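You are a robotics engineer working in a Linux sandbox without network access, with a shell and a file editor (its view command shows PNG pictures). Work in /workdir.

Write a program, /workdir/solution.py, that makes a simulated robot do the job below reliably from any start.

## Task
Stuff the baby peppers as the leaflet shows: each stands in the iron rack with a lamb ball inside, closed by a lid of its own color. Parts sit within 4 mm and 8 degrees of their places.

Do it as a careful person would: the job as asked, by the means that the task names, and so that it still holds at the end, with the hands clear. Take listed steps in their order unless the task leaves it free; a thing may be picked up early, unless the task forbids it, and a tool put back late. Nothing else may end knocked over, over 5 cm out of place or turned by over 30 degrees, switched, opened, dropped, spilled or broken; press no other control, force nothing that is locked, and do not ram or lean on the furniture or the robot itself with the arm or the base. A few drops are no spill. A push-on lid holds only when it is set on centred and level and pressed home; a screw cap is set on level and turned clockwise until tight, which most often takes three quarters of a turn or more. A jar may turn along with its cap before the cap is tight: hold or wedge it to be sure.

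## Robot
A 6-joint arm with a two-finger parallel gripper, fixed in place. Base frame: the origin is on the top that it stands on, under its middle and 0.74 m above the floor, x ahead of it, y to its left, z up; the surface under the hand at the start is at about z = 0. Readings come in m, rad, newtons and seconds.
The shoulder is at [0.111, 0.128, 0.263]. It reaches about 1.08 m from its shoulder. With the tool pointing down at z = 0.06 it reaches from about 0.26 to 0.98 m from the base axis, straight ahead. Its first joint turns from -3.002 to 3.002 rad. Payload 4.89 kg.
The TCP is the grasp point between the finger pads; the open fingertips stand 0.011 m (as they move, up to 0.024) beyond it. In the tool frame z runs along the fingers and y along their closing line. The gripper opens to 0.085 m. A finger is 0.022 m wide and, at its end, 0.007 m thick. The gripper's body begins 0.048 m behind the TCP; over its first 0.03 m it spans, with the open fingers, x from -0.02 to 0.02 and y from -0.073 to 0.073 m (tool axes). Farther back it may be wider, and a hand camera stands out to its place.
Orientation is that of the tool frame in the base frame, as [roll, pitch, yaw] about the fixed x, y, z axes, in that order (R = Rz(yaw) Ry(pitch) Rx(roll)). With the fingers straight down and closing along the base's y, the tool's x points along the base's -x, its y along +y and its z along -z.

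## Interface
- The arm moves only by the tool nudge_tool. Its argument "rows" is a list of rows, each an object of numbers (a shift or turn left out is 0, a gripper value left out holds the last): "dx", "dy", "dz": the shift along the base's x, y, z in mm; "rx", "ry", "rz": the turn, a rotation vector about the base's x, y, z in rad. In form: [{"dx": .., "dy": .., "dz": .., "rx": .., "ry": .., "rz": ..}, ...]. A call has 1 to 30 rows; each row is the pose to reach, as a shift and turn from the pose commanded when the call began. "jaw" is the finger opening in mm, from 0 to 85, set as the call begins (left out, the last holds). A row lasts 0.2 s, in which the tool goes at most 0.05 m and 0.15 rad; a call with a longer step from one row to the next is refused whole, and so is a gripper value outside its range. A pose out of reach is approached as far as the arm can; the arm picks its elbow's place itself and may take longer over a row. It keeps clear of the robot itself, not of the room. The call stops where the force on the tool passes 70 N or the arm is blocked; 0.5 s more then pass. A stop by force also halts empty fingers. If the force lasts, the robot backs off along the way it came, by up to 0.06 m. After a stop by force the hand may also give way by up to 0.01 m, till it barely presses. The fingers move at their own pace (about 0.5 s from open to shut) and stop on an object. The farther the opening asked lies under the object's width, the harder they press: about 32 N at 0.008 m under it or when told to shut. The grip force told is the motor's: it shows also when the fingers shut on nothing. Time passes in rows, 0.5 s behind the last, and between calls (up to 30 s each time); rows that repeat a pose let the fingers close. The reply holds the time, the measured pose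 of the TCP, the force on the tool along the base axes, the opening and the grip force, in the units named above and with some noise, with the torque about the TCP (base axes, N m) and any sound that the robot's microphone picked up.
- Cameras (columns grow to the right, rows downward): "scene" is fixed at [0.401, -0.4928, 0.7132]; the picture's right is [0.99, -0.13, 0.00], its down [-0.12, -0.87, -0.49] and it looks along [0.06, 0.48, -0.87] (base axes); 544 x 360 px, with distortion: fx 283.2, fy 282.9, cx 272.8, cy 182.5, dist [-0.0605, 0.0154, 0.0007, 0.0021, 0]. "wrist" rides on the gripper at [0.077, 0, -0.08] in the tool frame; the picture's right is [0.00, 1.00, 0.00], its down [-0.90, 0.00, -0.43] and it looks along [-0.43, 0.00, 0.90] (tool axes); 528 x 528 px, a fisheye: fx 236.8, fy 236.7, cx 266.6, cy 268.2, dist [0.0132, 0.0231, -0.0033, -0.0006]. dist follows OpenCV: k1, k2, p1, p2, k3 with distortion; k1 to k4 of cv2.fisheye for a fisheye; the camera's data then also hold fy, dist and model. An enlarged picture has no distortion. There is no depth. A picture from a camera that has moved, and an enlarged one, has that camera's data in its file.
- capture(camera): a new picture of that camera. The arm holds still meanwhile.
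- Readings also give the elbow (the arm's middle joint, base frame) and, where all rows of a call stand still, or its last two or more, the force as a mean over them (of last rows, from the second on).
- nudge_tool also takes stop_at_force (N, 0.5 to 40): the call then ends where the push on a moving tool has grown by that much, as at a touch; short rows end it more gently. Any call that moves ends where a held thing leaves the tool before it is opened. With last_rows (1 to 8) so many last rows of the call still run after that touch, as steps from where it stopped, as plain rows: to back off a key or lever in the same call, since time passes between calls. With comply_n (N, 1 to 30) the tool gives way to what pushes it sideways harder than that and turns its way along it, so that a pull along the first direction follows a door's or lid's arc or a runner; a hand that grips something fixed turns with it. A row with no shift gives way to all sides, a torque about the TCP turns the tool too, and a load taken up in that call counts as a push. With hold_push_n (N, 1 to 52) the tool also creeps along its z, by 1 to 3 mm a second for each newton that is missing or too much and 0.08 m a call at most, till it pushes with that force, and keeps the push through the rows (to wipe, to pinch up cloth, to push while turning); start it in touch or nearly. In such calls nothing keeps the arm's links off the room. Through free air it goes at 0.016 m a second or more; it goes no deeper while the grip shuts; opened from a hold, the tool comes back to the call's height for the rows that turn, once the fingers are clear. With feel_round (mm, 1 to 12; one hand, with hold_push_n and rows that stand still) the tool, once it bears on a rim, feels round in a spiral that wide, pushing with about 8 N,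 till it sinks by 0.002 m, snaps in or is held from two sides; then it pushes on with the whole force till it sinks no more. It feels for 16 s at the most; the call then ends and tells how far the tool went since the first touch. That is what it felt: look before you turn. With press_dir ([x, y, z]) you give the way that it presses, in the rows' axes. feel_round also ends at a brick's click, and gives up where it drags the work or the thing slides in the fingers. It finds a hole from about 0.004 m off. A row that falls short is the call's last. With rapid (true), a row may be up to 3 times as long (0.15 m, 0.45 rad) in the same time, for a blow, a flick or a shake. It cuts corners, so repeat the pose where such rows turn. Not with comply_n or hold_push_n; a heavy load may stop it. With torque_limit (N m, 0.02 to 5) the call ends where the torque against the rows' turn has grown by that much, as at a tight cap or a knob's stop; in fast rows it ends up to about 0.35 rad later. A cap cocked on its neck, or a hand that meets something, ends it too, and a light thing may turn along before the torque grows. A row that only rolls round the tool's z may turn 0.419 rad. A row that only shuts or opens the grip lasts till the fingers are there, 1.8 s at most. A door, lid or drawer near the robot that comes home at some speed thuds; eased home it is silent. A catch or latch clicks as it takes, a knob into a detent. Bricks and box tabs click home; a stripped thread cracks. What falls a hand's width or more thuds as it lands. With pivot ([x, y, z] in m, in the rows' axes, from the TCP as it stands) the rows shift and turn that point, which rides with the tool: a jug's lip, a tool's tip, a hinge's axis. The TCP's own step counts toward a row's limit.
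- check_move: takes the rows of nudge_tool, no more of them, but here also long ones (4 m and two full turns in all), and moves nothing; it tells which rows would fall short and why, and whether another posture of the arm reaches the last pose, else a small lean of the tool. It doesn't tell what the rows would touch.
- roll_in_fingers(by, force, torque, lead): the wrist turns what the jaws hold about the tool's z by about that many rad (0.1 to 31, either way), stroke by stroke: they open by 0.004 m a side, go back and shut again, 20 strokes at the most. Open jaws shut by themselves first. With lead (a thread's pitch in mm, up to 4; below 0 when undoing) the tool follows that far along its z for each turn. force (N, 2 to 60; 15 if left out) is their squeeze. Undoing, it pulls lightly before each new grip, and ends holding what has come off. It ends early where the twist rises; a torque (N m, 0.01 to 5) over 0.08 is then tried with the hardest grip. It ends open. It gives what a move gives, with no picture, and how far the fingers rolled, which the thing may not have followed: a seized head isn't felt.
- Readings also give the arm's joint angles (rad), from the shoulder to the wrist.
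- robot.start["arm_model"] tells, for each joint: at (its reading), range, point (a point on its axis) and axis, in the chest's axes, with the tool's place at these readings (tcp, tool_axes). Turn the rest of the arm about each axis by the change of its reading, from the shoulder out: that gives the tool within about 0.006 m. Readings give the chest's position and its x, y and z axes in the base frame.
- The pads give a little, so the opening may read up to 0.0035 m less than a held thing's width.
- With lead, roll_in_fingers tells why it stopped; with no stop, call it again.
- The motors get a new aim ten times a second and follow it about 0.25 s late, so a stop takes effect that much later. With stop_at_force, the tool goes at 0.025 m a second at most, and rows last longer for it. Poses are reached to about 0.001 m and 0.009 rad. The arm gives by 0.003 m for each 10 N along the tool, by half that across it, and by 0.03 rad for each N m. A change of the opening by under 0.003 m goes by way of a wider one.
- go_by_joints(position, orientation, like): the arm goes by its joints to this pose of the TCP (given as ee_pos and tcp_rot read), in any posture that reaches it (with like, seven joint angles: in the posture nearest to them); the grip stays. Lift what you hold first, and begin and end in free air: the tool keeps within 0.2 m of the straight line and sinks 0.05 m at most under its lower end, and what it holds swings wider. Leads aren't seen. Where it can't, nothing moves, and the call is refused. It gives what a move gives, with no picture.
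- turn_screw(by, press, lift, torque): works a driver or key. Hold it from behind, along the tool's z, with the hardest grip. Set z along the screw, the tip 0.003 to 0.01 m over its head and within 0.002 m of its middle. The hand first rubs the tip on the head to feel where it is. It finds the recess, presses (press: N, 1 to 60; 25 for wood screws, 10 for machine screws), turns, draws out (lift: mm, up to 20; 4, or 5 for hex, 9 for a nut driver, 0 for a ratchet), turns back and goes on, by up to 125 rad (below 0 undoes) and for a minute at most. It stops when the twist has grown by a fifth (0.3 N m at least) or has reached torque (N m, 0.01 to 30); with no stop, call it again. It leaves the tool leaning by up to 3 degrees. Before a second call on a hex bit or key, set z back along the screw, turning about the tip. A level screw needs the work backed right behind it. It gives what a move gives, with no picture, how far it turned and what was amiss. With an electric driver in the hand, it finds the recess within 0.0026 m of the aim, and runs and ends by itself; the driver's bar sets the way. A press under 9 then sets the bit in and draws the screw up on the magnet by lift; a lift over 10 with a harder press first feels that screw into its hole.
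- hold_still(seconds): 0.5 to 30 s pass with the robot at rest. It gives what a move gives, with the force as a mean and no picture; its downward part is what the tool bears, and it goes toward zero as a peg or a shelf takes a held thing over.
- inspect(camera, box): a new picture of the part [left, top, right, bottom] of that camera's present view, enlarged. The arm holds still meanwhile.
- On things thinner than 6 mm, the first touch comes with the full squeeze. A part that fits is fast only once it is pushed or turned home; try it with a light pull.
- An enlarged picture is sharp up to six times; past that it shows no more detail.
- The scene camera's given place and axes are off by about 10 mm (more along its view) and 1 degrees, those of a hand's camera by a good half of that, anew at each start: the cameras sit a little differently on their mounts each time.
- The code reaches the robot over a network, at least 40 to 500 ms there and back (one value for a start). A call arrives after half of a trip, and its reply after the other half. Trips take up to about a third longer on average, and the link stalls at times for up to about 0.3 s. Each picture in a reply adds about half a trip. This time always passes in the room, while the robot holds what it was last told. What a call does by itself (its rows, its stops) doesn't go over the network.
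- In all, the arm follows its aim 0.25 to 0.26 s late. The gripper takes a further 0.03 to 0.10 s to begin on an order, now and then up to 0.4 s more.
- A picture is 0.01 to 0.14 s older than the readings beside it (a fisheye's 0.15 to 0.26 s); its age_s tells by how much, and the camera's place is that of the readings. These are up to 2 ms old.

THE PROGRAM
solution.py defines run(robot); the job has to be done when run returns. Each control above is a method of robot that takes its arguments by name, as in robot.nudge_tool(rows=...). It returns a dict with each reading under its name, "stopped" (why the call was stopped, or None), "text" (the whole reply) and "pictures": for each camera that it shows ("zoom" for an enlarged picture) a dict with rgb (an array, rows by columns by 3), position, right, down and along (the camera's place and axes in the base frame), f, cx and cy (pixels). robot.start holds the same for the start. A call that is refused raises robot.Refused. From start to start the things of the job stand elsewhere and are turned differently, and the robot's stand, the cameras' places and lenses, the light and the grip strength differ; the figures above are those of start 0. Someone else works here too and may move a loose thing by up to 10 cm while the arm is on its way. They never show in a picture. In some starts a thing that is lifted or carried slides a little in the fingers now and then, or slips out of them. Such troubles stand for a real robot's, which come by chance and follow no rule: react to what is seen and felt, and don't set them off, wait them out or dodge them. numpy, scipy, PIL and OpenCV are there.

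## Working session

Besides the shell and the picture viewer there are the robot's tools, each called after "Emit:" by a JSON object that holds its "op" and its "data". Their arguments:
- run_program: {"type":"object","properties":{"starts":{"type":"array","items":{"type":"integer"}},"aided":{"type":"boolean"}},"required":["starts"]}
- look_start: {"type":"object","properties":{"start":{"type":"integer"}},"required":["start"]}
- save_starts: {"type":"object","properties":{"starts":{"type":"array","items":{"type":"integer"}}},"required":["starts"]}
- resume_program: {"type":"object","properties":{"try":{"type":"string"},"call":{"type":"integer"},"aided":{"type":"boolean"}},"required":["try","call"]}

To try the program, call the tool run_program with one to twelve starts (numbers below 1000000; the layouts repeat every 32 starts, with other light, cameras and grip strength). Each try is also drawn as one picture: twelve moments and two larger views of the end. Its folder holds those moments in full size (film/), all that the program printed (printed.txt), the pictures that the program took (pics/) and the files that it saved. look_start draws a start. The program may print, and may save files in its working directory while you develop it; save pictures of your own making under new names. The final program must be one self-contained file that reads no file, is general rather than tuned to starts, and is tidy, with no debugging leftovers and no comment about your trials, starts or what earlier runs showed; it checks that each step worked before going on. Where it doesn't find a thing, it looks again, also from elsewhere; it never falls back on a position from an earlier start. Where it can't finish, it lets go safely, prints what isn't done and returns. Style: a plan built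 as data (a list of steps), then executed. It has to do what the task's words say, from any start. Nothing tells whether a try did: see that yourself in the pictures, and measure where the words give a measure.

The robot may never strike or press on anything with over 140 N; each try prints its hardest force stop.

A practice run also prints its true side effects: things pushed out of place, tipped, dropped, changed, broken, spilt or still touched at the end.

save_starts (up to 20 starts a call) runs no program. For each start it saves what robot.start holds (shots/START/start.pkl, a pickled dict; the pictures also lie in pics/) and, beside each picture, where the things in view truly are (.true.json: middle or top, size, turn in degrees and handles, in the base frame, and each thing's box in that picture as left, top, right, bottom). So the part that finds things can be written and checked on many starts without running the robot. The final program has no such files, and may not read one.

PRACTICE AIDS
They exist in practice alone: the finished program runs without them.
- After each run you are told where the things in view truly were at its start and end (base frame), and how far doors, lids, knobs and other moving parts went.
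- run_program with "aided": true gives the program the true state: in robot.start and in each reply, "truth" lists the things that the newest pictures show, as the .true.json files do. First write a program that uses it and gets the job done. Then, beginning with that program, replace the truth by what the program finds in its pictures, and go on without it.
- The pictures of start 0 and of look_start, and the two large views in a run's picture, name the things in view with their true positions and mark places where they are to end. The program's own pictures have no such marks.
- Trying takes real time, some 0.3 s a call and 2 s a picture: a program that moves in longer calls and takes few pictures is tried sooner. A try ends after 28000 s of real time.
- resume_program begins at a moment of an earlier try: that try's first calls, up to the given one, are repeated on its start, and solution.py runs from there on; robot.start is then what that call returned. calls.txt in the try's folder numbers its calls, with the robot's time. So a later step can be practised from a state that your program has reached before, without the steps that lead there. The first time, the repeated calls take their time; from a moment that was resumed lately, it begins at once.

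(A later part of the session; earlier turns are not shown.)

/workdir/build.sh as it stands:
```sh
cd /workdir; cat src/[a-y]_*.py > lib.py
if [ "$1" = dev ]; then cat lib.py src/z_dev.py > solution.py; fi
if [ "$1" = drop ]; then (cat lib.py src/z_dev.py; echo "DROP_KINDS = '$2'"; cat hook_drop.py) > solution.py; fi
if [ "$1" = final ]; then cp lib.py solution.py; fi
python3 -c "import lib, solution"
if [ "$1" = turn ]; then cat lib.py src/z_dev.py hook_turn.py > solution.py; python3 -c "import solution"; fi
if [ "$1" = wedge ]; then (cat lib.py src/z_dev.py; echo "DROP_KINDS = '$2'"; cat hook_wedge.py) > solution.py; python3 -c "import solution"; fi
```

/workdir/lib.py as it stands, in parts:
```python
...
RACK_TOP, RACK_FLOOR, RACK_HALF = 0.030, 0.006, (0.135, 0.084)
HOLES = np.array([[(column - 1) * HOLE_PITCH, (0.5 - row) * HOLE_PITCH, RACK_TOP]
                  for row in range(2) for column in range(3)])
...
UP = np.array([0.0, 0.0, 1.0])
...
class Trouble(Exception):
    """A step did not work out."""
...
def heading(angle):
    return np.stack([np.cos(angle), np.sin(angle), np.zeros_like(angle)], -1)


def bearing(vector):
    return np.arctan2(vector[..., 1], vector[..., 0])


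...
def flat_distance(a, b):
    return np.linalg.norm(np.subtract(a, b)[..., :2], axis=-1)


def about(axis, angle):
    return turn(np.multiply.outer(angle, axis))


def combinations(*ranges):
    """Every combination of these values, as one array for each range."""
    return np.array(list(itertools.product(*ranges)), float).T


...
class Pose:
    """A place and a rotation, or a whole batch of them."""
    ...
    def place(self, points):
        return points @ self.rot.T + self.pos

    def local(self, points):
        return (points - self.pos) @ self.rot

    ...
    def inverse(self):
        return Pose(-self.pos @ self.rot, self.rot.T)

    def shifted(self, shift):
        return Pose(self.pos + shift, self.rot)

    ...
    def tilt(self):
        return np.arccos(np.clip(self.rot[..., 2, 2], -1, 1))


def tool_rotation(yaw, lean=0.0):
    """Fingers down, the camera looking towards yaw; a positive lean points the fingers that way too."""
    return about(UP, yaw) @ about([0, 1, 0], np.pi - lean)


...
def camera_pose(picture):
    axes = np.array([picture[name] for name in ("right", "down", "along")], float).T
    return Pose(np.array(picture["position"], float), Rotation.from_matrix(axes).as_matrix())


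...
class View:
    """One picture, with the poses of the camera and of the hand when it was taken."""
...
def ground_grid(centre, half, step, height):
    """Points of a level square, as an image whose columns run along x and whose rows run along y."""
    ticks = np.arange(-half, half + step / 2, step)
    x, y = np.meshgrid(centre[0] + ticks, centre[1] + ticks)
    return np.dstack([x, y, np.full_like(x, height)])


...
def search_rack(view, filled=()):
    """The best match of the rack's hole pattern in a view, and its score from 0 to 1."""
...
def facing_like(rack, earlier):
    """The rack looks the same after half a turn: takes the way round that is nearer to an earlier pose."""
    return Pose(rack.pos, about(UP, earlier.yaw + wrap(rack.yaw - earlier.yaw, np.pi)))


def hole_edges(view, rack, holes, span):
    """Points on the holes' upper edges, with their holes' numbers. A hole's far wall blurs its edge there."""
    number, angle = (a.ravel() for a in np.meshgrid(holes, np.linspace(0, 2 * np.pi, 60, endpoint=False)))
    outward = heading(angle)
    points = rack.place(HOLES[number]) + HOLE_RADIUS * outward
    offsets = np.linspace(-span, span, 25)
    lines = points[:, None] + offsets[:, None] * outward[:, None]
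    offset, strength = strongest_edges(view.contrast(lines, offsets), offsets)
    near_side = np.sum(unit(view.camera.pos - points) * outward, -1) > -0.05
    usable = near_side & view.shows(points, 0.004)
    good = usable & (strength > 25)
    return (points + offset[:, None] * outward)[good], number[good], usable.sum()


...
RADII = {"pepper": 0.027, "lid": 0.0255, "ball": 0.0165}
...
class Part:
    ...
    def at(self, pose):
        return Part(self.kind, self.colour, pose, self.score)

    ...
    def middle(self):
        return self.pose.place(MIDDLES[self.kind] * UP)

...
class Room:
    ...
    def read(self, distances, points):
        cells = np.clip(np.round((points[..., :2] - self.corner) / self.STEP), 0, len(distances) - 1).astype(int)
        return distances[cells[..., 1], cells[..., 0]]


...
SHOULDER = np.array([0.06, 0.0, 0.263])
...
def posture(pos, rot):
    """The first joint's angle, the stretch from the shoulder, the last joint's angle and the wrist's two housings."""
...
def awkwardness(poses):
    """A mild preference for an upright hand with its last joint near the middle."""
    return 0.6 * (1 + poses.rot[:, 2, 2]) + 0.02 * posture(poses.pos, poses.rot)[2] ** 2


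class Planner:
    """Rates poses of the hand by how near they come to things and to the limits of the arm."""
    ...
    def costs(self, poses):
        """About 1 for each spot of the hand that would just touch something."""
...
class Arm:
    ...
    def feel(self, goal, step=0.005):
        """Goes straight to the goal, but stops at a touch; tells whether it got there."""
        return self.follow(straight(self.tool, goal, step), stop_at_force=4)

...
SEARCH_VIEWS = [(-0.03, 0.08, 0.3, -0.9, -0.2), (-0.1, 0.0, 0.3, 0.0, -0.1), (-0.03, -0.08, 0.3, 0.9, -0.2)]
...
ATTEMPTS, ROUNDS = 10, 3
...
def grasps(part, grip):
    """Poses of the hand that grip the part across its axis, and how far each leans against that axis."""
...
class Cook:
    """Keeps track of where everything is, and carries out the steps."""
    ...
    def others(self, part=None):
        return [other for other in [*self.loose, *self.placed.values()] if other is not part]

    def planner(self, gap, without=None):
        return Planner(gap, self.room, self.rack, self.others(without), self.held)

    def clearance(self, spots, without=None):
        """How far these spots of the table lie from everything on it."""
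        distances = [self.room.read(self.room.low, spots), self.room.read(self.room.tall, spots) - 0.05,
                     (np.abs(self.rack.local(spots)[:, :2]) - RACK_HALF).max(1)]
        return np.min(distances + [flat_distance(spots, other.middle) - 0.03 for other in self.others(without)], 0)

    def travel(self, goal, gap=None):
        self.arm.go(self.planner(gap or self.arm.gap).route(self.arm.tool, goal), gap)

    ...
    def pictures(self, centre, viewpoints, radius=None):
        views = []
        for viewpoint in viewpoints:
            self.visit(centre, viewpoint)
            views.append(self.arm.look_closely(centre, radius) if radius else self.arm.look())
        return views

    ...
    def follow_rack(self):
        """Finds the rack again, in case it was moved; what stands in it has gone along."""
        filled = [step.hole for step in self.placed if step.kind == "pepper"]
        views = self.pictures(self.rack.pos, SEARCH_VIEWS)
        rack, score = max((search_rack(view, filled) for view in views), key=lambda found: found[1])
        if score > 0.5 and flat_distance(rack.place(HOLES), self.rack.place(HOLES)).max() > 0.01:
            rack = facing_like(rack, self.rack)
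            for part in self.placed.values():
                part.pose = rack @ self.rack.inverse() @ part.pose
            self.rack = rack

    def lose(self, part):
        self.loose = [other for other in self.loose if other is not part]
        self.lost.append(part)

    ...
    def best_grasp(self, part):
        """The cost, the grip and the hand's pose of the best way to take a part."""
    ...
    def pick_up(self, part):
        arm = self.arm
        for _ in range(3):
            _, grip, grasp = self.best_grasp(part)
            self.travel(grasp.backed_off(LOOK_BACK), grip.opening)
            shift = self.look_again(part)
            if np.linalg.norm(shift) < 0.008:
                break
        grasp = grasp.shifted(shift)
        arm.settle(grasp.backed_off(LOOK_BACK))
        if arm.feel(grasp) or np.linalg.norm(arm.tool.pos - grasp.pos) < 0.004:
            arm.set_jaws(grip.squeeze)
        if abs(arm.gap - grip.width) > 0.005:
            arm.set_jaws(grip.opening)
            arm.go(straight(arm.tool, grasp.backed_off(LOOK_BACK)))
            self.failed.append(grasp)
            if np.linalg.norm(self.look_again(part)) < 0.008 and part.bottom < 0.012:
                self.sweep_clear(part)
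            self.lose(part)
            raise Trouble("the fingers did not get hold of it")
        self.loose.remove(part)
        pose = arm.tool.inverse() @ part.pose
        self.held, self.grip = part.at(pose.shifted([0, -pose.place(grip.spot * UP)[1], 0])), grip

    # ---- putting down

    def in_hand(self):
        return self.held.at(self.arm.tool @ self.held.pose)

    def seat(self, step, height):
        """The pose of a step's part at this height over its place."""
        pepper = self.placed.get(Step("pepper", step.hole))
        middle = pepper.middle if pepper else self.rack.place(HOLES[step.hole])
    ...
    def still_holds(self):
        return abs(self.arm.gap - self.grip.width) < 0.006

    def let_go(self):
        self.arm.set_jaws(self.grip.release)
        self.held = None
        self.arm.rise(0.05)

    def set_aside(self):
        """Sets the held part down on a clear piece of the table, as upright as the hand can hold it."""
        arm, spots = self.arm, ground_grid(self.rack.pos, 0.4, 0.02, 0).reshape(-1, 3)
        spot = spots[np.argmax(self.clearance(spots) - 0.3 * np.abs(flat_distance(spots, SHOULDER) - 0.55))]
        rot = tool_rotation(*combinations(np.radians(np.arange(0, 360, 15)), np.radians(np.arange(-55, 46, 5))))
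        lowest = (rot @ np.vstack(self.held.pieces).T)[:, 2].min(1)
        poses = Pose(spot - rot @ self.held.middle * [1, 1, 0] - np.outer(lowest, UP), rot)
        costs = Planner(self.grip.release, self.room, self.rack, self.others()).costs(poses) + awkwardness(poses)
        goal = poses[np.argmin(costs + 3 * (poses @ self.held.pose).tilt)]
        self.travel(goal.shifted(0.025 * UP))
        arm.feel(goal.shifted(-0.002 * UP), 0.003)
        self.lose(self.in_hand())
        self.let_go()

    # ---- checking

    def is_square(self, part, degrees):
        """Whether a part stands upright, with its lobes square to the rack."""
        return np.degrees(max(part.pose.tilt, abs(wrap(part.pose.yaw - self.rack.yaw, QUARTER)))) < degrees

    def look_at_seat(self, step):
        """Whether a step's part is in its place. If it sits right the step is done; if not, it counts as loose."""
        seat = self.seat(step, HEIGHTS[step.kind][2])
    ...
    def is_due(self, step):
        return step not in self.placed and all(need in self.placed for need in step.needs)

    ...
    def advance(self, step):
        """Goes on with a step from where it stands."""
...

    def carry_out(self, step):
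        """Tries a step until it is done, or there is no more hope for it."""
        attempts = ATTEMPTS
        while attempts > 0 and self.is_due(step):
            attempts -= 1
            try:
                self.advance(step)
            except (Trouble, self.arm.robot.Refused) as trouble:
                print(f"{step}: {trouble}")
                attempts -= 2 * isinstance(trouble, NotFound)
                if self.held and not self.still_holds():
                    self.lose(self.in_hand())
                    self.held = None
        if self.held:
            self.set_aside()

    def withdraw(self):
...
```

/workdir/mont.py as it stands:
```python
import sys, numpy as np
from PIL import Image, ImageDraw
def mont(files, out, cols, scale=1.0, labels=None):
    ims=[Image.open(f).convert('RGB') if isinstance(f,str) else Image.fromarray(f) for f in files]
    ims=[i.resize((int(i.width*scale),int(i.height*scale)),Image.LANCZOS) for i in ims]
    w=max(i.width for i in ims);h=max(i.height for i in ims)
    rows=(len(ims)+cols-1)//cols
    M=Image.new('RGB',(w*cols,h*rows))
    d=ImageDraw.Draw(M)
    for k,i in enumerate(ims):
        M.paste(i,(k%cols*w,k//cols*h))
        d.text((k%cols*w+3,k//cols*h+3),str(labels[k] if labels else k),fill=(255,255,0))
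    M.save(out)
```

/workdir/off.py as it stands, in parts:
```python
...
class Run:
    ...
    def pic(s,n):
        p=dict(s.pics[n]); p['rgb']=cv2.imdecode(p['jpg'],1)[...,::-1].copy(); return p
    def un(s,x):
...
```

```bash
cd /workdir && grep -v '^$' runs/022_start25/printed.txt | awk '/-- green pepper at hole 1/{f=1} f' | cut -c1-170 | head -36
```

```text
-- green pepper at hole 1
   grasp cost 3.50 tilt 7 width 0.049
   [219] look_again/find_again green pepper 0.96 at [0.808 0.177 0.022] moved [-0.1 -0.1  0. ] tilt 81 | err [-0.9 -0.9 -0.6] yaw 21 true tilt 80
   [231] search/find_strays 1 green pepper 0.65 [0.62 0.02 0.02]
   [237] search/find_pose green pepper 0.91 at [0.617 0.016 0.022] moved [3.1 6.7 7.9] tilt 80 | err [-0.5  0.  -0.2] yaw 1 true tilt 80
TRUE [([0.616, 0.018, 0.022], 80)]
   grasp cost 3.62 tilt 25 width 0.049
   [239] look_again/find_again green pepper 0.85 at [0.617 0.015 0.022] moved [-0.3 -0.5  0. ] tilt 80 | err [-0.8 -0.4 -0.2] yaw 0 true tilt 80
   [254] search/find_strays 1 green pepper 0.60 [0.61 0.02 0.02]
   [260] search/find_pose green pepper 0.89 at [0.612 0.022 0.022] moved [-41.   34.7 -11.7] tilt 80 | err [ 0.2 -0.5 -0.4] yaw 0 true tilt 80
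TRUE [([0.61, 0.025, 0.022], 80)]
   grasp cost 3.66 tilt 23 width 0.049
   [262] look_again/find_again green pepper 0.91 at [0.612 0.022 0.022] moved [-0.  -0.1  0. ] tilt 80 | err [ 0.2 -0.6 -0.4] yaw 1 true tilt 80
   [276] search/find_strays 1 green pepper 0.71 [0.61 0.02 0.03]
   [282] search/find_pose green pepper 0.92 at [0.612 0.022 0.022] moved [2.  5.  3.8] tilt 80 | err [ 0.1  0.1 -0.3] yaw -21 true tilt 80
TRUE [([0.61, 0.024, 0.022], 80)]
   grasp cost 3.62 tilt 17 width 0.049
   [284] look_again/find_again green pepper 0.90 at [0.612 0.022 0.022] moved [-0.1  0.   0. ] tilt 80 | err [ 0.   0.1 -0.3] yaw -23 true tilt 80
   [299] search/find_strays 1 green pepper 0.80 [0.62 0.03 0.03]
   [305] search/find_pose green pepper 0.90 at [0.625 0.025 0.022] moved [-0.5  2.3  3.7] tilt 80 | err [-0.1 -0.7 -0.4] yaw -19 true tilt 80
TRUE [([0.623, 0.028, 0.022], 80)]
   grasp cost 3.55 tilt 22 width 0.049
   [307] look_again/find_again green pepper 0.96 at [0.625 0.025 0.022] moved [0.  0.1 0. ] tilt 80 | err [-0.  -0.6 -0.4] yaw -19 true tilt 80
   [322] search/find_strays 1 green pepper 0.67 [0.61 0.02 0.02]
   [328] search/find_pose green pepper 0.86 at [0.613 0.014 0.022] moved [ -6.7  -3.3 -16.7] tilt 81 | err [-0.1 -0.1 -0.8] yaw -30 true tilt 80
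TRUE [([0.611, 0.017, 0.022], 80)]
   grasp cost 3.69 tilt 20 width 0.049
   [330] look_again/find_again green pepper 0.85 at [0.612 0.014 0.022] moved [-0.2 -0.4  0. ] tilt 81 | err [-0.3 -0.6 -0.8] yaw -31 true tilt 80
   [345] search/find_strays 1 green pepper 0.79 [0.63 0.03 0.02]
   [352] search/find_pose green pepper 0.82 at [0.625 0.031 0.022] moved [-4.5  2.5  7.8] tilt 81 | err [-0.2 -0.  -0.4] yaw -30 true tilt 80
TRUE [([0.623, 0.033, 0.022], 80)]
   grasp cost 3.58 tilt 17 width 0.049
   [354] look_again/find_again green pepper 0.85 at [0.625 0.031 0.022] moved [0.1 0.3 0. ] tilt 81 | err [-0.1  0.3 -0.4] yaw -30 true tilt 80
   [369] search/find_strays 1 green pepper 0.64 [0.62 0.02 0.02]
   [375] search/find_pose green pepper 0.90 at [0.62  0.017 0.022] moved [1.  6.8 7.5] tilt 80 | err [ 0.2 -0.7 -0.5] yaw -6 true tilt 80
TRUE [([0.618, 0.02, 0.022], 80)]
```

```bash
cd /workdir && cat > t24.py <<'E'
from off import *
np.set_printoptions(precision=2,suppress=True)
def state(r,call):
    room=rack=None
    for e in r.log:
        if e['call']>call: break
        if e['f']=='find_strays': room=r.un(e['args'][4])
        if e['f']=='calibrate': rack=r.un(e['result'])[1]
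    return room,rack
def cook_at(r,call):
    e=[e for e in r.log if e['call']==call and e['f']=='find_again'][0]
    c=Cook.__new__(Cook); c.room,c.rack=state(r,call); part=r.un(e['result']); c.loose=r.un(e['args'][2])+[part]; c.placed={}; c.failed=[]; c.held=None
    return c,part,e
if __name__=='__main__':
    r=Run('runs/022_start25/')
    for call in (239,262,284):
        c,part,e=cook_at(r,call)
        cost,grip,g=c.best_grasp(part)
        held=g.inverse()@part.pose
        print(call,'axis',part.pose.rot[:,2],'cost',cost,'tool z',g.rot[:,2],'tool x',g.rot[:,0],'lean',np.degrees(np.pi-held.tilt),'axis in tool',held.rot[:,2],'twist',posture(g.pos,g.rot)[2],'hous',posture(g.pos,g.rot)[3][:,2])
        poses,leans=grasps(part,grip); pl=c.planner(grip.opening,part)
        for L in (45,50,55,60):
            k=np.flatnonzero(np.abs(np.degrees(leans)-L)<1); cs=pl.costs(poses[k]); i=k[cs.argmin()]; p=posture(poses.pos[i],poses.rot[i])
            print('   ',L,round(cs.min(),2),'tilt',round(180-np.degrees(poses.tilt[i])),'twist',round(p[2],2),'hous',p[3][:,2],'stretch',round(p[1],2))
E
python3 t24.py; sed -n '240,250p' runs/022_start25/calls.txt; grep -v '^$' runs/022_start3/printed.txt | awk '/\[702\]/{f=1} f' | cut -c1-170 | head -14;  sed -n '703,710p' runs/022_start3/calls.txt
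```

```text
239 axis [ 0.61 -0.77  0.17] cost 3.6580650783922675 tool z [-0.3  -0.32 -0.9 ] tool x [-0.59  0.8  -0.09] lean 85.0 axis in tool [-1.    0.   -0.09] twist 0.9283048025293472 hous [0.28 0.28]
    45 44.73 tilt 42 twist 0.81 hous [0.28 0.28] stretch 0.64
    50 33.81 tilt 38 twist 0.83 hous [0.29 0.29] stretch 0.63
    55 25.06 tilt 41 twist 0.98 hous [0.28 0.28] stretch 0.65
    60 14.37 tilt 31 twist -2.28 hous [0.29 0.29] stretch 0.6
262 axis [ 0.58 -0.79  0.17] cost 3.6484213735870092 tool z [-0.13 -0.3  -0.95] tool x [-0.58  0.79 -0.17] lean 90.0 axis in tool [-1.  0.  0.] twist 0.8907385392819158 hous [0.28 0.28]
    45 44.31 tilt 42 twist 0.84 hous [0.28 0.28] stretch 0.63
    50 31.05 tilt 38 twist 0.86 hous [0.29 0.29] stretch 0.62
    55 23.14 tilt 35 twist -2.26 hous [0.29 0.29] stretch 0.61
    60 14.45 tilt 32 twist -2.24 hous [0.29 0.29] stretch 0.6
284 axis [ 0.67 -0.73  0.17] cost 3.6008550089158393 tool z [-0.21 -0.29 -0.93] tool x [-0.65  0.75 -0.09] lean 85.00000000000001 axis in tool [-1.   -0.   -0.09] twist 0.8181754402136401 hous [0.28 0.28]
    45 33.1 tilt 44 twist 0.84 hous [0.28 0.28] stretch 0.65
    50 22.71 tilt 41 twist 0.86 hous [0.28 0.28] stretch 0.64
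    55 14.37 tilt 38 twist 0.87 hous [0.29 0.29] stretch 0.63
    60 9.4 tilt 35 twist 0.89 hous [0.29 0.29] stretch 0.62
240 566.2 s nudge_tool
241 567.6 s nudge_tool
242 569.0 s nudge_tool
243 572.9 s nudge_tool
244 574.4 s nudge_tool
245 578.8 s nudge_tool
246 582.0 s nudge_tool
247 583.2 s nudge_tool
248 584.8 s nudge_tool
249 588.9 s nudge_tool
250 589.3 s capture
   [702] search/find_pose red lid 0.64 at [ 0.442 -0.134  0.01 ] moved [  6.5  -3.4 -16.2] tilt 0 | err [-0.3 -0.2  0.1] yaw -1 true tilt 0
TRUE [([0.442, -0.134, 0.02], 0)]
   grasp cost 1.07 tilt 25 width 0.01
   [704] look_again/find_again red lid 0.58 at [ 0.442 -0.134  0.01 ] moved [-0.1 -0.3 -0. ] tilt 0 | err [-0.3 -0.5  0.1] yaw 0 true tilt 0
   [709] look_from_above/fit red lid 0.00 at [ 0.644 -0.252  0.082] moved [ 0.   0.1 -0.1] tilt 0 | err [ 1.6 -3.5  0.2] yaw 3 true tilt 23
red lid at hole 4: it has turned in the fingers
   [719] search/find_strays 3 red lid 0.98 [ 0.43 -0.38  0.01], red lid 0.78 [ 0.45 -0.18  0.06], red lid 0.68 [ 0.65 -0.22  0.02]
   [725] search/find_pose red lid 0.79 at [ 0.43  -0.379  0.01 ] moved [-0.6 -0.6  1.5] tilt 1 | err [-0.3 -0.5 -0.5] yaw -0 true tilt 0
TRUE [([0.43, -0.379, 0.02], 0)]
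   grasp cost 0.03 tilt 9 width 0.01
   [727] look_again/find_again red lid 0.87 at [ 0.429 -0.38   0.01 ] moved [-0.5 -0.4 -0. ] tilt 1 | err [-0.8 -0.9 -0.5] yaw 0 true tilt 0
   [734] look_from_above/fit red lid 0.94 at [ 0.644 -0.251  0.081] moved [-0.1 -0.2 -0.2] tilt 1 | err [ 0.3 -1.3 -0.1] yaw 1 true tilt 1
   [734] misses_place/best_fit red pepper 0.22 at [ 0.644 -0.251  0.035] moved [0.3 0.5 0. ] tilt 0 | err [15.  -9.3  0.3] yaw 3 true tilt 0
red lid at hole 4: its place is not where it was
703 1781.6 s nudge_tool
704 1782.1 s inspect
705 1784.2 s nudge_tool
706 1788.1 s nudge_tool
707 1789.7 s nudge_tool
708 1793.8 s nudge_tool
709 1794.3 s inspect
710 1798.7 s nudge_tool
```

```bash
cd /workdir && cat > t25.py <<'E'
from off import *
np.set_printoptions(precision=3,suppress=True)
r=Run('runs/022_start3/')
e=[e for e in r.log if e['call']==734 and e['f']=='best_fit'][0]; v0=r.un(e['args'][1])[0]
mount_error=r.un(e['args'][1][0][2]); mount=v0.tool.inverse()@v0.given
ims=[]
for n in sorted(r.pics):
    if 734<n<742:
        p=r.pic(n); v=View(p,mount_error,camera_pose(p)@mount.inverse(),0.01,v0.wood)
        rack,s=search_rack(v,list(range(6))); print(n,rack.pos,np.degrees(rack.yaw),s); ims.append(cv2.resize(p['rgb'],(400,400)))
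cv2.imwrite('v/a.png',np.hstack(ims)[...,::-1])
E
python3 t25.py
```

```text
736 [ 0.55  -0.212  0.   ] -46.50000000000002 0.45656905
738 [ 0.549 -0.212  0.   ] 133.5 0.38358608
740 [ 0.549 -0.214  0.   ] 133.5 0.46725646
```

View /workdir/v/a.png

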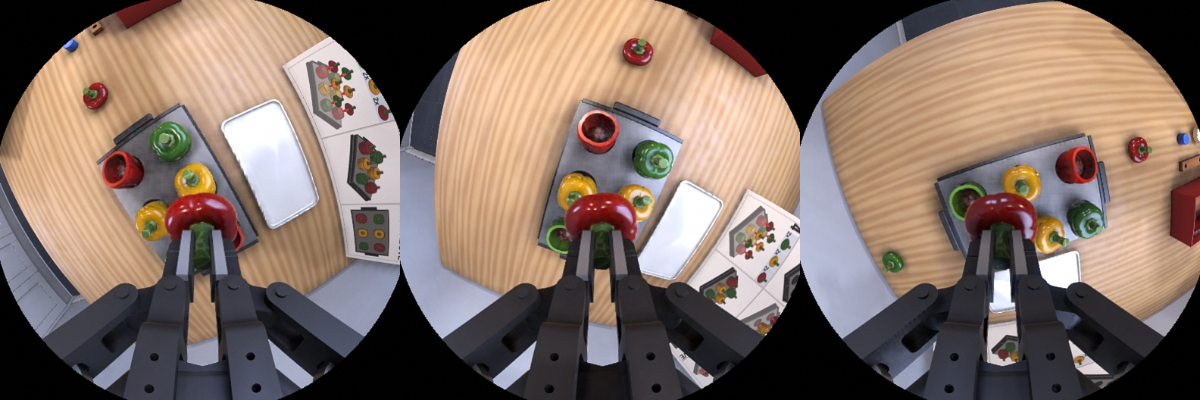

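```bash
cd /workdir && python3 - <<'E'
p='src/g_job.py'; s=open(p).read()
def rep(old,new):
    global s
    assert s.count(old)==1,old
    s=s.replace(old,new)
rep("""        views = self.pictures(self.rack.pos, SEARCH_VIEWS)
        rack, score = max((search_rack(view, filled) for view in views), key=lambda found: found[1])
        if score > 0.5 and flat_distance(rack.place(HOLES), self.rack.place(HOLES)).max() > 0.01:
            rack = facing_like(rack, self.rack)
            for part in self.placed.values():
""","""        sightings = [search_rack(view, filled) for view in self.pictures(self.rack.pos, SEARCH_VIEWS)]
        rack, second, _ = (facing_like(rack, self.rack) for rack, _ in sorted(sightings, key=lambda seen: -seen[1]))
        if holes_apart(rack, second) < 0.008 and holes_apart(rack, self.rack) > 0.005:
            for part in self.placed.values():
""")
rep("""        self.held, self.grip = part.at(pose.shifted([0, -pose.place(grip.spot * UP)[1], 0])), grip
""","""        self.held, self.grip = part.at(pose.shifted([0, -pose.place(grip.spot * UP)[1], 0])), grip
        self.draw_out(part)

    def draw_out(self, part):
        \"\"\"Draws a gripped part out from under the rack's handle, which it would catch on when lifted.\"\"\"
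        along, across, _ = self.rack.local(part.middle)
        overlap = RACK_HALF[0] + RADII[part.kind] + 0.003 - abs(along)
        if 0 < overlap < 0.03 and abs(across) < RACK_HALF[1] and part.bottom < 0.012:
            self.arm.feel(self.arm.tool.shifted(np.sign(along) * overlap * self.rack.rot[:, 0]))
""")
rep('''        """Sets the held part down on a clear piece of the table, as upright as the hand can hold it."""
''','''        """Sets the held part down on a clear piece of the table, as upright as the hand can hold it.

        Should it tip over, its top faces a side from which the hand can take it again.
        """
''')
rep("""        costs = Planner(self.grip.release, self.room, self.rack, self.others()).costs(poses) + awkwardness(poses)
        goal = poses[np.argmin(costs + 3 * (poses @ self.held.pose).tilt)]
""","""        resting, planner = poses @ self.held.pose, Planner(self.grip.release, self.room, self.rack, self.others())
        facing = bearing(resting.rot[..., 2])
        retakes = Pose(spot + 0.06 * heading(facing) + 0.07 * UP, tool_rotation(facing, -0.8))
        costs = planner.costs(poses) + awkwardness(poses) + resting.tilt * (3 + np.minimum(planner.costs(retakes), 3))
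        goal = poses[costs.argmin()]
""")
rep("""    def carry_out(self, step):
        \"\"\"Tries a step until it is done, or there is no more hope for it.\"\"\"
        attempts = ATTEMPTS
        while attempts > 0 and self.is_due(step):
            attempts -= 1
            try:
                self.advance(step)
            except (Trouble, self.arm.robot.Refused) as trouble:
                print(f"{step}: {trouble}")
                attempts -= 2 * isinstance(trouble, NotFound)
                if self.held and not self.still_holds():
                    self.lose(self.in_hand())
                    self.held = None
        if self.held:
            self.set_aside()
""","""    def attempt(self, step, action):
        \"\"\"Tries an action, and gives the trouble that it met, if any. A part that has slipped counts as lost.\"\"\"
        try:
            return action()
        except (Trouble, self.arm.robot.Refused) as trouble:
            print(f"{step}: {trouble}")
            if self.held and not self.still_holds():
                self.lose(self.in_hand())
                self.held = None
            return trouble

    def carry_out(self, step):
        \"\"\"Tries a step until it is done, or there is no more hope for it.\"\"\"
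        attempts = ATTEMPTS
        while attempts > 0 and self.is_due(step):
            attempts -= 3 if isinstance(self.attempt(step, lambda: self.advance(step)), NotFound) else 1
        if self.held:
            self.attempt(step, self.set_aside)
        if self.held:
            raise Trouble(f"the {self.held} could not be set aside")
""")
open(p,'w').write(s)
p='src/c_rack.py'; s=open(p).read()
rep('''def hole_edges(''','''def holes_apart(rack, other):
    """How far the holes lie apart at the most, between two poses of the rack."""
    return flat_distance(rack.place(HOLES), other.place(HOLES)).max()


def hole_edges(''')
open(p,'w').write(s)
E
sh build.sh wedge "pepper ball lid"; awk 'length>120' lib.py
cat > t26.py <<'E'
from t24 import *
class Stop(Exception): pass
for run,calls_ in (('runs/022_start25/',(239,262)),):
    r=Run(run)
    for call in calls_:
        c,part,e=cook_at(r,call)
        cost,grip,g=c.best_grasp(part)
        c.loose.remove(part); c.held=part.at(g.inverse()@part.pose); c.grip=grip; c.arm=None
        def tr(goal,gap=None):
            p=goal@c.held.pose; print('goal',goal.pos,'hand tilt',180-np.degrees(goal.tilt),'axis',p.rot[:,2],'tilt',np.degrees(p.tilt),'hous',posture(goal.pos,goal.rot)[3][:,2]); c.p=p; raise Stop
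        c.travel=tr
        try: c.set_aside()
        except Stop: pass
        d=bearing(c.p.rot[:,2]); rot=about(UP,d)@about([0,1,0],np.radians(80)); lying=part.at(Pose(c.p.pos*[1,1,0]+[0,0,0.017],rot)); c.held=None; c.loose.append(lying)
        print('  next grasp cost',c.best_grasp(lying)[0])
E
python3 t26.py
```

```text
goal [0.61 0.04 0.08] hand tilt 45.0 axis [ 0.45 -0.45  0.77] tilt 40.00000000000002 hous [0.2 0.2]
  next grasp cost 3.5432008212792665
goal [0.61 0.03 0.08] hand tilt 45.0 axis [ 0.5  -0.5   0.71] tilt 45.0 hous [0.2 0.2]
  next grasp cost 3.5432617349699207
```

```bash
cd /workdir && cat > t27.py <<'E'
from t24 import *
r=Run('runs/022_start25/'); c,part,e=cook_at(r,239)
room=c.room; im=np.dstack([(room.tall<0)*200,(room.low<0)*120,np.clip(room.tall,0,0.3)*600]).astype(np.uint8)
def px(p): return tuple(np.round((np.array(p)[:2]-room.corner)/room.STEP).astype(int))
cv2.circle(im,px([0,0]),20,(255,255,255),1); cv2.circle(im,px(part.middle),4,(0,255,0),-1)
cv2.polylines(im,[np.array([px(c.rack.place(np.array([a*0.135,b*0.084,0]))) for a,b in ((1,1),(1,-1),(-1,-1),(-1,1))])],True,(255,255,255))
for o in c.loose: cv2.circle(im,px(o.middle),4,(255,255,0),1)
sc=cv2.imread('runs/022_start25/film/06_'+[f for f in __import__('os').listdir('runs/022_start25/film') if f.startswith('06')][0][3:])
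im=cv2.resize(im[::-1,:,::-1],(480,480)); cv2.imwrite('v/a.png',np.hstack([im,cv2.resize(sc,(int(480*sc.shape[1]/sc.shape[0]),480))]))
E
python3 t27.py
```

```text
(no output)
```

View /workdir/v/a.png

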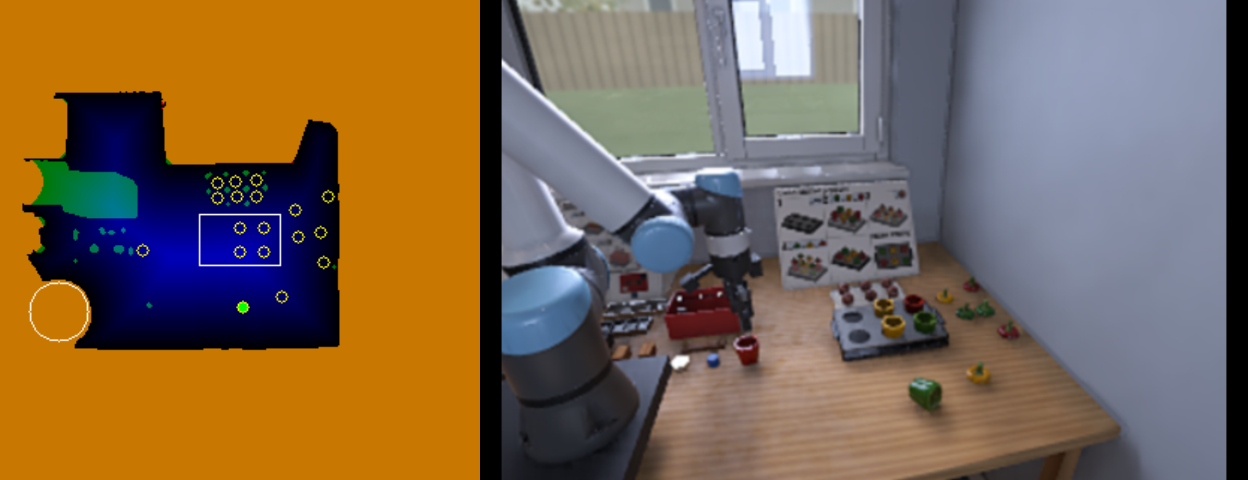

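```bash
cd /workdir && python3 - <<'E'
p='src/g_job.py'; s=open(p).read()
a=s.index('    def set_aside(self):'); b=s.index('    # ---- checking')
s=s[:a]+'''    def best_release(self, spot):
        """The cost and the hand's pose of the best way to set the held part down at a spot of the table.

        The part is to stand as upright as may be; should it tip over, its top is to face where the hand can come from.
        """
        rot = tool_rotation(*combinations(np.radians(np.arange(0, 360, 15)), np.radians(np.arange(-55, 46, 5))))
        lowest = (rot @ np.vstack(self.held.pieces).T)[:, 2].min(1)
        poses = Pose(spot - rot @ self.held.middle * [1, 1, 0] - np.outer(lowest, UP), rot)
        resting, planner = poses @ self.held.pose, Planner(self.grip.release, self.room, self.rack, self.others())
        facing = bearing(resting.rot[..., 2])
        retakes = Pose(spot + 0.05 * heading(facing) + 0.06 * UP, tool_rotation(facing, -0.6))
        costs = planner.costs(poses) + awkwardness(poses) + resting.tilt * (3 + np.minimum(planner.costs(retakes), 3))
        return costs.min(), poses[costs.argmin()]

    def set_aside(self):
        """Sets the held part down on one of the clearest pieces of the table."""
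        spots = ground_grid(self.rack.pos, 0.4, 0.04, 0).reshape(-1, 3)
        space = self.clearance(spots) - 0.3 * np.abs(flat_distance(spots, SHOULDER) - 0.55)
        options = [(*self.best_release(spots[index]), space[index]) for index in np.argsort(-space)[:20]]
        _, goal, _ = min(options, key=lambda option: option[0] - 20 * option[2])
        self.travel(goal.shifted(0.025 * UP))
        self.arm.feel(goal.shifted(-0.002 * UP), 0.003)
        self.lose(self.in_hand())
        self.let_go()

'''+s[b:]
open(p,'w').write(s)
E
sh build.sh wedge "pepper ball lid"; awk 'length>120' lib.py; python3 t26.py
cat > t28.py <<'E'
# offline: lying / upside-down parts; does the regrasp loop converge?
from t24 import *
import random
class Stop(Exception): pass
rng=np.random.default_rng(0); hist={}
for d in sorted(glob.glob('runs/02[0-2]_start*/')):
    r=Run(d)
    es=[e for e in r.log if e['f']=='find_again']
    for e in es[3::9][:4]:
        c,part,_=cook_at(r,e['call'])
        if c.room is None: continue
        c.loose.remove(part)
        for kind in ('pepper',):
          for down in (0,1):
            spots=ground_grid(c.rack.pos,0.3,0.02,0).reshape(-1,3); ok=spots[(c.clearance(spots)>0.03)&(np.abs(flat_distance(spots,SHOULDER)-0.55)<0.25)]; spot=ok[rng.integers(len(ok))]
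            def rest(spot,d,tilt):
                p=Part(kind,'red',Pose(np.zeros(3),about(UP,d)@about([0,1,0],tilt))); return p.at(p.pose.shifted((spot-p.middle)*[1,1,0]-p.bottom*UP))
            p=rest(spot,rng.uniform(-3,3),np.pi if down else np.radians(80)); n=0; worst=0
            while n<6:
                c.held=None; c.loose.append(p); cost,grip,g=c.best_grasp(p); c.loose.remove(p); held=p.at(g.inverse()@p.pose)
                if np.pi-held.pose.tilt<=grip.lean+0.1: break
                n+=1; c.held=held; c.grip=grip; c.arm=None
                def tr(goal,gap=None): c.p=held.at(goal@held.pose); c.cl=c.clearance(c.p.middle[None])[0]; raise Stop
                c.travel=tr
                try: c.set_aside()
                except Stop: pass
                t=c.p.pose.tilt; p=rest(c.p.middle,bearing(c.p.pose.rot[:,2]),0.0 if t<0.45 else np.radians(80))
                if c.cl<0.03: print('tight',d,c.cl)
            hist.setdefault((kind,down),[]).append(n)
for k,v in hist.items(): print(k,np.bincount(v))
E
timeout 560 python3 t28.py
```

```text
goal [0.37 0.31 0.08] hand tilt 45.0 axis [ 0.32 -0.56  0.77] tilt 40.00000000000002 hous [0.28 0.28]
  next grasp cost 0.29995091133757185
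goal [0.37 0.31 0.08] hand tilt 45.0 axis [ 0.35 -0.61  0.71] tilt 45.0 hous [0.28 0.28]
  next grasp cost 0.3001333960063885
('pepper', 0) [49 23]
('pepper', 1) [ 0 72]
```

Emit:
{"op": "run_program", "data": {"starts": [3,25,8,17,29], "aided": true}}

```text
start 3: the program ran to its end; ended at 438 s after 175 calls; force stops 0; side effects: none; picture: runs/023_start3/film.png
truly, at the start (base frame, m): iron pepper rack middle [0.562, -0.223, 0.016], turned -45.0 degrees; red baby pepper middle [0.412, -0.097, 0.026], turned 145.0 degrees; lamb ball middle [0.576, -0.029, 0.016], turned 68.0 degrees; red pepper lid middle [0.843, -0.335, 0.02], turned 123.0 degrees; yellow baby pepper middle [0.585, 0.111, 0.026], turned -151.0 degrees; lamb ball middle [0.669, -0.138, 0.02], turned -178.0 degrees; yellow pepper lid middle [0.392, -0.425, 0.02], turned 79.0 degrees; green baby pepper middle [0.249, -0.091, 0.026], turned -73.0 degrees; lamb ball middle [0.712, -0.185, 0.02], turned -128.0 degrees; green pepper lid middle [0.778, -0.393, 0.02], turned -119.0 degrees; green baby pepper middle [0.478, -0.029, 0.026], turned -153.0 degrees; lamb ball middle [0.528, 0.042, 0.016], turned -156.0 degrees; green pepper lid middle [0.709, -0.354, 0.02], turned -64.0 degrees; yellow baby pepper middle [0.354, -0.221, 0.026], turned 24.0 degrees; lamb ball middle [0.686, -0.067, 0.02], turned 29.0 degrees; yellow pepper lid middle [0.825, -0.234, 0.02], turned -38.0 degrees
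truly, at the end (base frame, m): iron pepper rack middle [0.562, -0.223, 0.016], turned -45.0 degrees; red baby pepper middle [0.458, -0.337, 0.022], turned 157.0 degrees; lamb ball middle [0.576, -0.029, 0.016], turned 68.0 degrees; red pepper lid middle [0.843, -0.335, 0.02], turned 123.0 degrees; yellow baby pepper middle [0.522, 0.18, 0.026], turned 88.0 degrees; lamb ball middle [0.669, -0.138, 0.02], turned -178.0 degrees; yellow pepper lid middle [0.392, -0.425, 0.02], turned 79.0 degrees; green baby pepper middle [0.249, -0.091, 0.026], turned -73.0 degrees; lamb ball middle [0.712, -0.185, 0.02], turned -128.0 degrees; green pepper lid middle [0.778, -0.393, 0.02], turned -119.0 degrees; green baby pepper middle [0.59, -0.305, 0.032], turned -45.0 degrees; lamb ball middle [0.528, 0.042, 0.016], turned -156.0 degrees; green pepper lid middle [0.709, -0.354, 0.02], turned -64.0 degrees; yellow baby pepper middle [0.534, -0.251, 0.032], turned 45.0 degrees; lamb ball middle [0.686, -0.067, 0.02], turned 29.0 degrees; yellow pepper lid middle [0.825, -0.234, 0.02], turned -38.0 degrees

start 25: the program ran to its end; ended at 1962 s after 843 calls; force stops 0; side effects: none; picture: runs/023_start25/film.png
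truly, at the start (base frame, m): iron pepper rack middle [0.605, 0.24, 0.016], turned 0.0 degrees; red baby pepper middle [0.403, 0.229, 0.026], turned 117.0 degrees; lamb ball middle [0.532, 0.378, 0.02], turned -176.0 degrees; red pepper lid middle [0.898, 0.383, 0.02], turned -156.0 degrees; yellow baby pepper middle [0.333, 0.381, 0.026], turned -156.0 degrees; lamb ball middle [0.596, 0.381, 0.02], turned -126.0 degrees; yellow pepper lid middle [0.746, 0.049, 0.02], turned 35.0 degrees; green baby pepper middle [0.334, 0.048, 0.026], turned -174.0 degrees; lamb ball middle [0.66, 0.385, 0.02], turned -76.0 degrees; green pepper lid middle [0.875, 0.26, 0.02], turned -79.0 degrees; green baby pepper middle [0.42, 0.329, 0.026], turned 163.0 degrees; lamb ball middle [0.529, 0.429, 0.02], turned -26.0 degrees; green pepper lid middle [0.801, 0.247, 0.02], turned 104.0 degrees; yellow baby pepper middle [0.461, 0.066, 0.026], turned -54.0 degrees; lamb ball middle [0.593, 0.433, 0.02], turned 24.0 degrees; yellow pepper lid middle [0.791, 0.338, 0.02], turned 123.0 degrees
truly, at the end (base frame, m): iron pepper rack middle [0.605, 0.24, 0.016], turned 0.0 degrees; red baby pepper middle [0.527, 0.199, 0.032], turned 90.0 degrees; red pepper lid middle [0.684, 0.277, 0.072], turned 0.0 degrees; yellow baby pepper middle [0.603, 0.277, 0.032], turned -179.0 degrees; yellow pepper lid middle [0.604, 0.277, 0.072], turned -91.0 degrees; green baby pepper middle [0.684, 0.199, 0.032], turned 179.0 degrees; green pepper lid middle [0.684, 0.199, 0.072], turned 1.0 degrees; green baby pepper middle [0.527, 0.278, 0.032], turned 179.0 degrees; green pepper lid middle [0.526, 0.277, 0.072], turned 91.0 degrees; yellow baby pepper middle [0.605, 0.199, 0.032], turned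 -89.0 degrees; yellow pepper lid middle [0.604, 0.198, 0.072], turned 90.0 degrees; red baby pepper middle [0.684, 0.277, 0.032], turned 90.0 degrees; red pepper lid middle [0.525, 0.199, 0.072], turned -90.0 degrees; meatball dish middle [0.595, 0.408, 0.005], turned 4.0 degrees; leaflet middle [0.569, 0.591, 0.133], turned 1.0 degrees

start 8: the program ran to its end; ended at 1691 s after 811 calls; force stops 0; side effects: none; picture: runs/023_start8/film.png
truly, at the start (base frame, m): iron pepper rack middle [0.633, -0.293, 0.016], turned -45.0 degrees; red baby pepper middle [0.529, -0.134, 0.026], turned 27.0 degrees; lamb ball middle [0.689, -0.146, 0.02], turned 135.0 degrees; red pepper lid middle [0.963, -0.358, 0.02], turned -6.0 degrees; yellow baby pepper middle [0.677, 0.087, 0.026], turned -47.0 degrees; lamb ball middle [0.735, -0.192, 0.02], turned -175.0 degrees; yellow pepper lid middle [0.733, -0.487, 0.02], turned -169.0 degrees; green baby pepper middle [0.344, -0.184, 0.026], turned -74.0 degrees; lamb ball middle [0.78, -0.237, 0.02], turned -125.0 degrees; green pepper lid middle [0.857, -0.452, 0.02], turned -98.0 degrees; green baby pepper middle [0.644, -0.066, 0.026], turned 98.0 degrees; lamb ball middle [0.725, -0.088, 0.021], turned 18.0 degrees; green pepper lid middle [0.794, -0.398, 0.02], turned 64.0 degrees; yellow baby pepper middle [0.466, -0.181, 0.026], turned -53.0 degrees; lamb ball middle [0.771, -0.155, 0.02], turned -25.0 degrees; yellow pepper lid middle [0.902, -0.278, 0.02], turned 61.0 degrees
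truly, at the end (base frame, m): iron pepper rack middle [0.633, -0.293, 0.016], turned -45.0 degrees; red baby pepper middle [0.55, -0.266, 0.032], turned 45.0 degrees; red pepper lid middle [0.717, -0.321, 0.072], turned -134.0 degrees; yellow baby pepper middle [0.66, -0.266, 0.032], turned -45.0 degrees; yellow pepper lid middle [0.605, -0.321, 0.072], turned 132.0 degrees; green baby pepper middle [0.661, -0.377, 0.032], turned -44.0 degrees; green pepper lid middle [0.661, -0.377, 0.072], turned -46.0 degrees; green baby pepper middle [0.605, -0.21, 0.032], turned 135.0 degrees; green pepper lid middle [0.605, -0.21, 0.072], turned -46.0 degrees; yellow baby pepper middle [0.605, -0.321, 0.032], turned -48.0 degrees; yellow pepper lid middle [0.66, -0.266, 0.072], turned -135.0 degrees; red baby pepper middle [0.716, -0.32, 0.032], turned -45.0 degrees; red pepper lid middle [0.549, -0.266, 0.072], turned 45.0 degrees; meatball dish middle [0.753, -0.174, 0.005], turned -45.0 degrees; leaflet middle [0.918, -0.044, 0.133], turned -44.0 degrees

start 17: the program ran to its end; ended at 2019 s after 837 calls; force stops 0; side effects: none; picture: runs/023_start17/film.png
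truly, at the start (base frame, m): iron pepper rack middle [0.597, 0.222, 0.016], turned 8.0 degrees; red baby pepper middle [0.4, 0.262, 0.026], turned -157.0 degrees; lamb ball middle [0.547, 0.372, 0.02], turned -179.0 degrees; red pepper lid middle [0.882, 0.378, 0.02], turned 90.0 degrees; yellow baby pepper middle [0.308, 0.363, 0.026], turned 13.0 degrees; lamb ball middle [0.611, 0.373, 0.02], turned -129.0 degrees; yellow pepper lid middle [0.811, 0.143, 0.02], turned -103.0 degrees; green baby pepper middle [0.259, 0.099, 0.026], turned 168.0 degrees; lamb ball middle [0.675, 0.375, 0.02], turned -79.0 degrees; green pepper lid middle [0.883, 0.249, 0.02], turned -82.0 degrees; green baby pepper middle [0.394, 0.36, 0.026], turned -97.0 degrees; lamb ball middle [0.546, 0.424, 0.02], turned -29.0 degrees; green pepper lid middle [0.794, 0.308, 0.02], turned -2.0 degrees; yellow baby pepper middle [0.369, 0.173, 0.026], turned 176.0 degrees; lamb ball middle [0.61, 0.425, 0.02], turned 21.0 degrees; yellow pepper lid middle [0.78, 0.398, 0.02], turned 79.0 degrees
truly, at the end (base frame, m): iron pepper rack middle [0.597, 0.222, 0.016], turned 8.0 degrees; red baby pepper middle [0.526, 0.174, 0.032], turned -170.0 degrees; red pepper lid middle [0.671, 0.272, 0.072], turned -83.0 degrees; yellow baby pepper middle [0.59, 0.26, 0.032], turned 97.0 degrees; yellow pepper lid middle [0.602, 0.184, 0.072], turned 7.0 degrees; green baby pepper middle [0.681, 0.195, 0.032], turned -172.0 degrees; green pepper lid middle [0.68, 0.195, 0.072], turned -79.0 degrees; green baby pepper middle [0.515, 0.25, 0.032], turned 98.0 degrees; green pepper lid middle [0.515, 0.251, 0.072], turned -173.0 degrees; yellow baby pepper middle [0.601, 0.184, 0.032], turned -83.0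 degrees; yellow pepper lid middle [0.591, 0.262, 0.072], turned 5.0 degrees; red baby pepper middle [0.67, 0.272, 0.032], turned 101.0 degrees; red pepper lid middle [0.526, 0.173, 0.072], turned 8.0 degrees; meatball dish middle [0.609, 0.402, 0.005], turned 0.0 degrees; leaflet middle [0.624, 0.604, 0.133], turned -4.0 degrees

start 29: the program ran to its end; ended at 369 s after 167 calls; force stops 1, the hardest at 70 N; side effects: none; picture: runs/023_start29/film.png
truly, at the start (base frame, m): iron pepper rack middle [0.605, 0.24, 0.016], turned 0.0 degrees; red baby pepper middle [0.426, 0.332, 0.026], turned -175.0 degrees; lamb ball middle [0.529, 0.381, 0.02], turned 178.0 degrees; red pepper lid middle [0.872, 0.435, 0.02], turned -22.0 degrees; yellow baby pepper middle [0.331, 0.307, 0.026], turned -147.0 degrees; lamb ball middle [0.593, 0.378, 0.02], turned -132.0 degrees; yellow pepper lid middle [0.698, 0.069, 0.02], turned 141.0 degrees; green baby pepper middle [0.38, 0.222, 0.026], turned 59.0 degrees; lamb ball middle [0.657, 0.376, 0.02], turned -82.0 degrees; green pepper lid middle [0.903, 0.21, 0.02], turned 11.0 degrees; green baby pepper middle [0.431, 0.438, 0.026], turned 93.0 degrees; lamb ball middle [0.531, 0.433, 0.02], turned -32.0 degrees; green pepper lid middle [0.823, 0.297, 0.02], turned -32.0 degrees; yellow baby pepper middle [0.462, 0.082, 0.026], turned -29.0 degrees; lamb ball middle [0.595, 0.43, 0.02], turned 18.0 degrees; yellow pepper lid middle [0.763, 0.399, 0.02], turned -39.0 degrees
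truly, at the end (base frame, m): iron pepper rack middle [0.605, 0.24, 0.016], turned 0.0 degrees; red baby pepper middle [0.505, 0.093, 0.022], turned -155.0 degrees; lamb ball middle [0.529, 0.381, 0.02], turned 178.0 degrees; red pepper lid middle [0.872, 0.435, 0.02], turned -22.0 degrees; yellow baby pepper middle [0.605, 0.201, 0.032], turned -180.0 degrees; lamb ball middle [0.593, 0.378, 0.02], turned -132.0 degrees; yellow pepper lid middle [0.698, 0.069, 0.02], turned 141.0 degrees; green baby pepper middle [0.683, 0.201, 0.032], turned 90.0 degrees; lamb ball middle [0.657, 0.376, 0.02], turned -82.0 degrees; green pepper lid middle [0.903, 0.21, 0.02], turned 11.0 degrees; green baby pepper middle [0.399, 0.214, 0.022], turned 115.0 degrees; lamb ball middle [0.531, 0.433, 0.02], turned -32.0 degrees; green pepper lid middle [0.823, 0.297, 0.02], turned -32.0 degrees; yellow baby pepper middle [0.316, 0.544, 0.022], turned -85.0 degrees; lamb ball middle [0.595, 0.43, 0.02], turned 18.0 degrees; yellow pepper lid middle [0.763, 0.399, 0.02], turned -39.0 degrees
```

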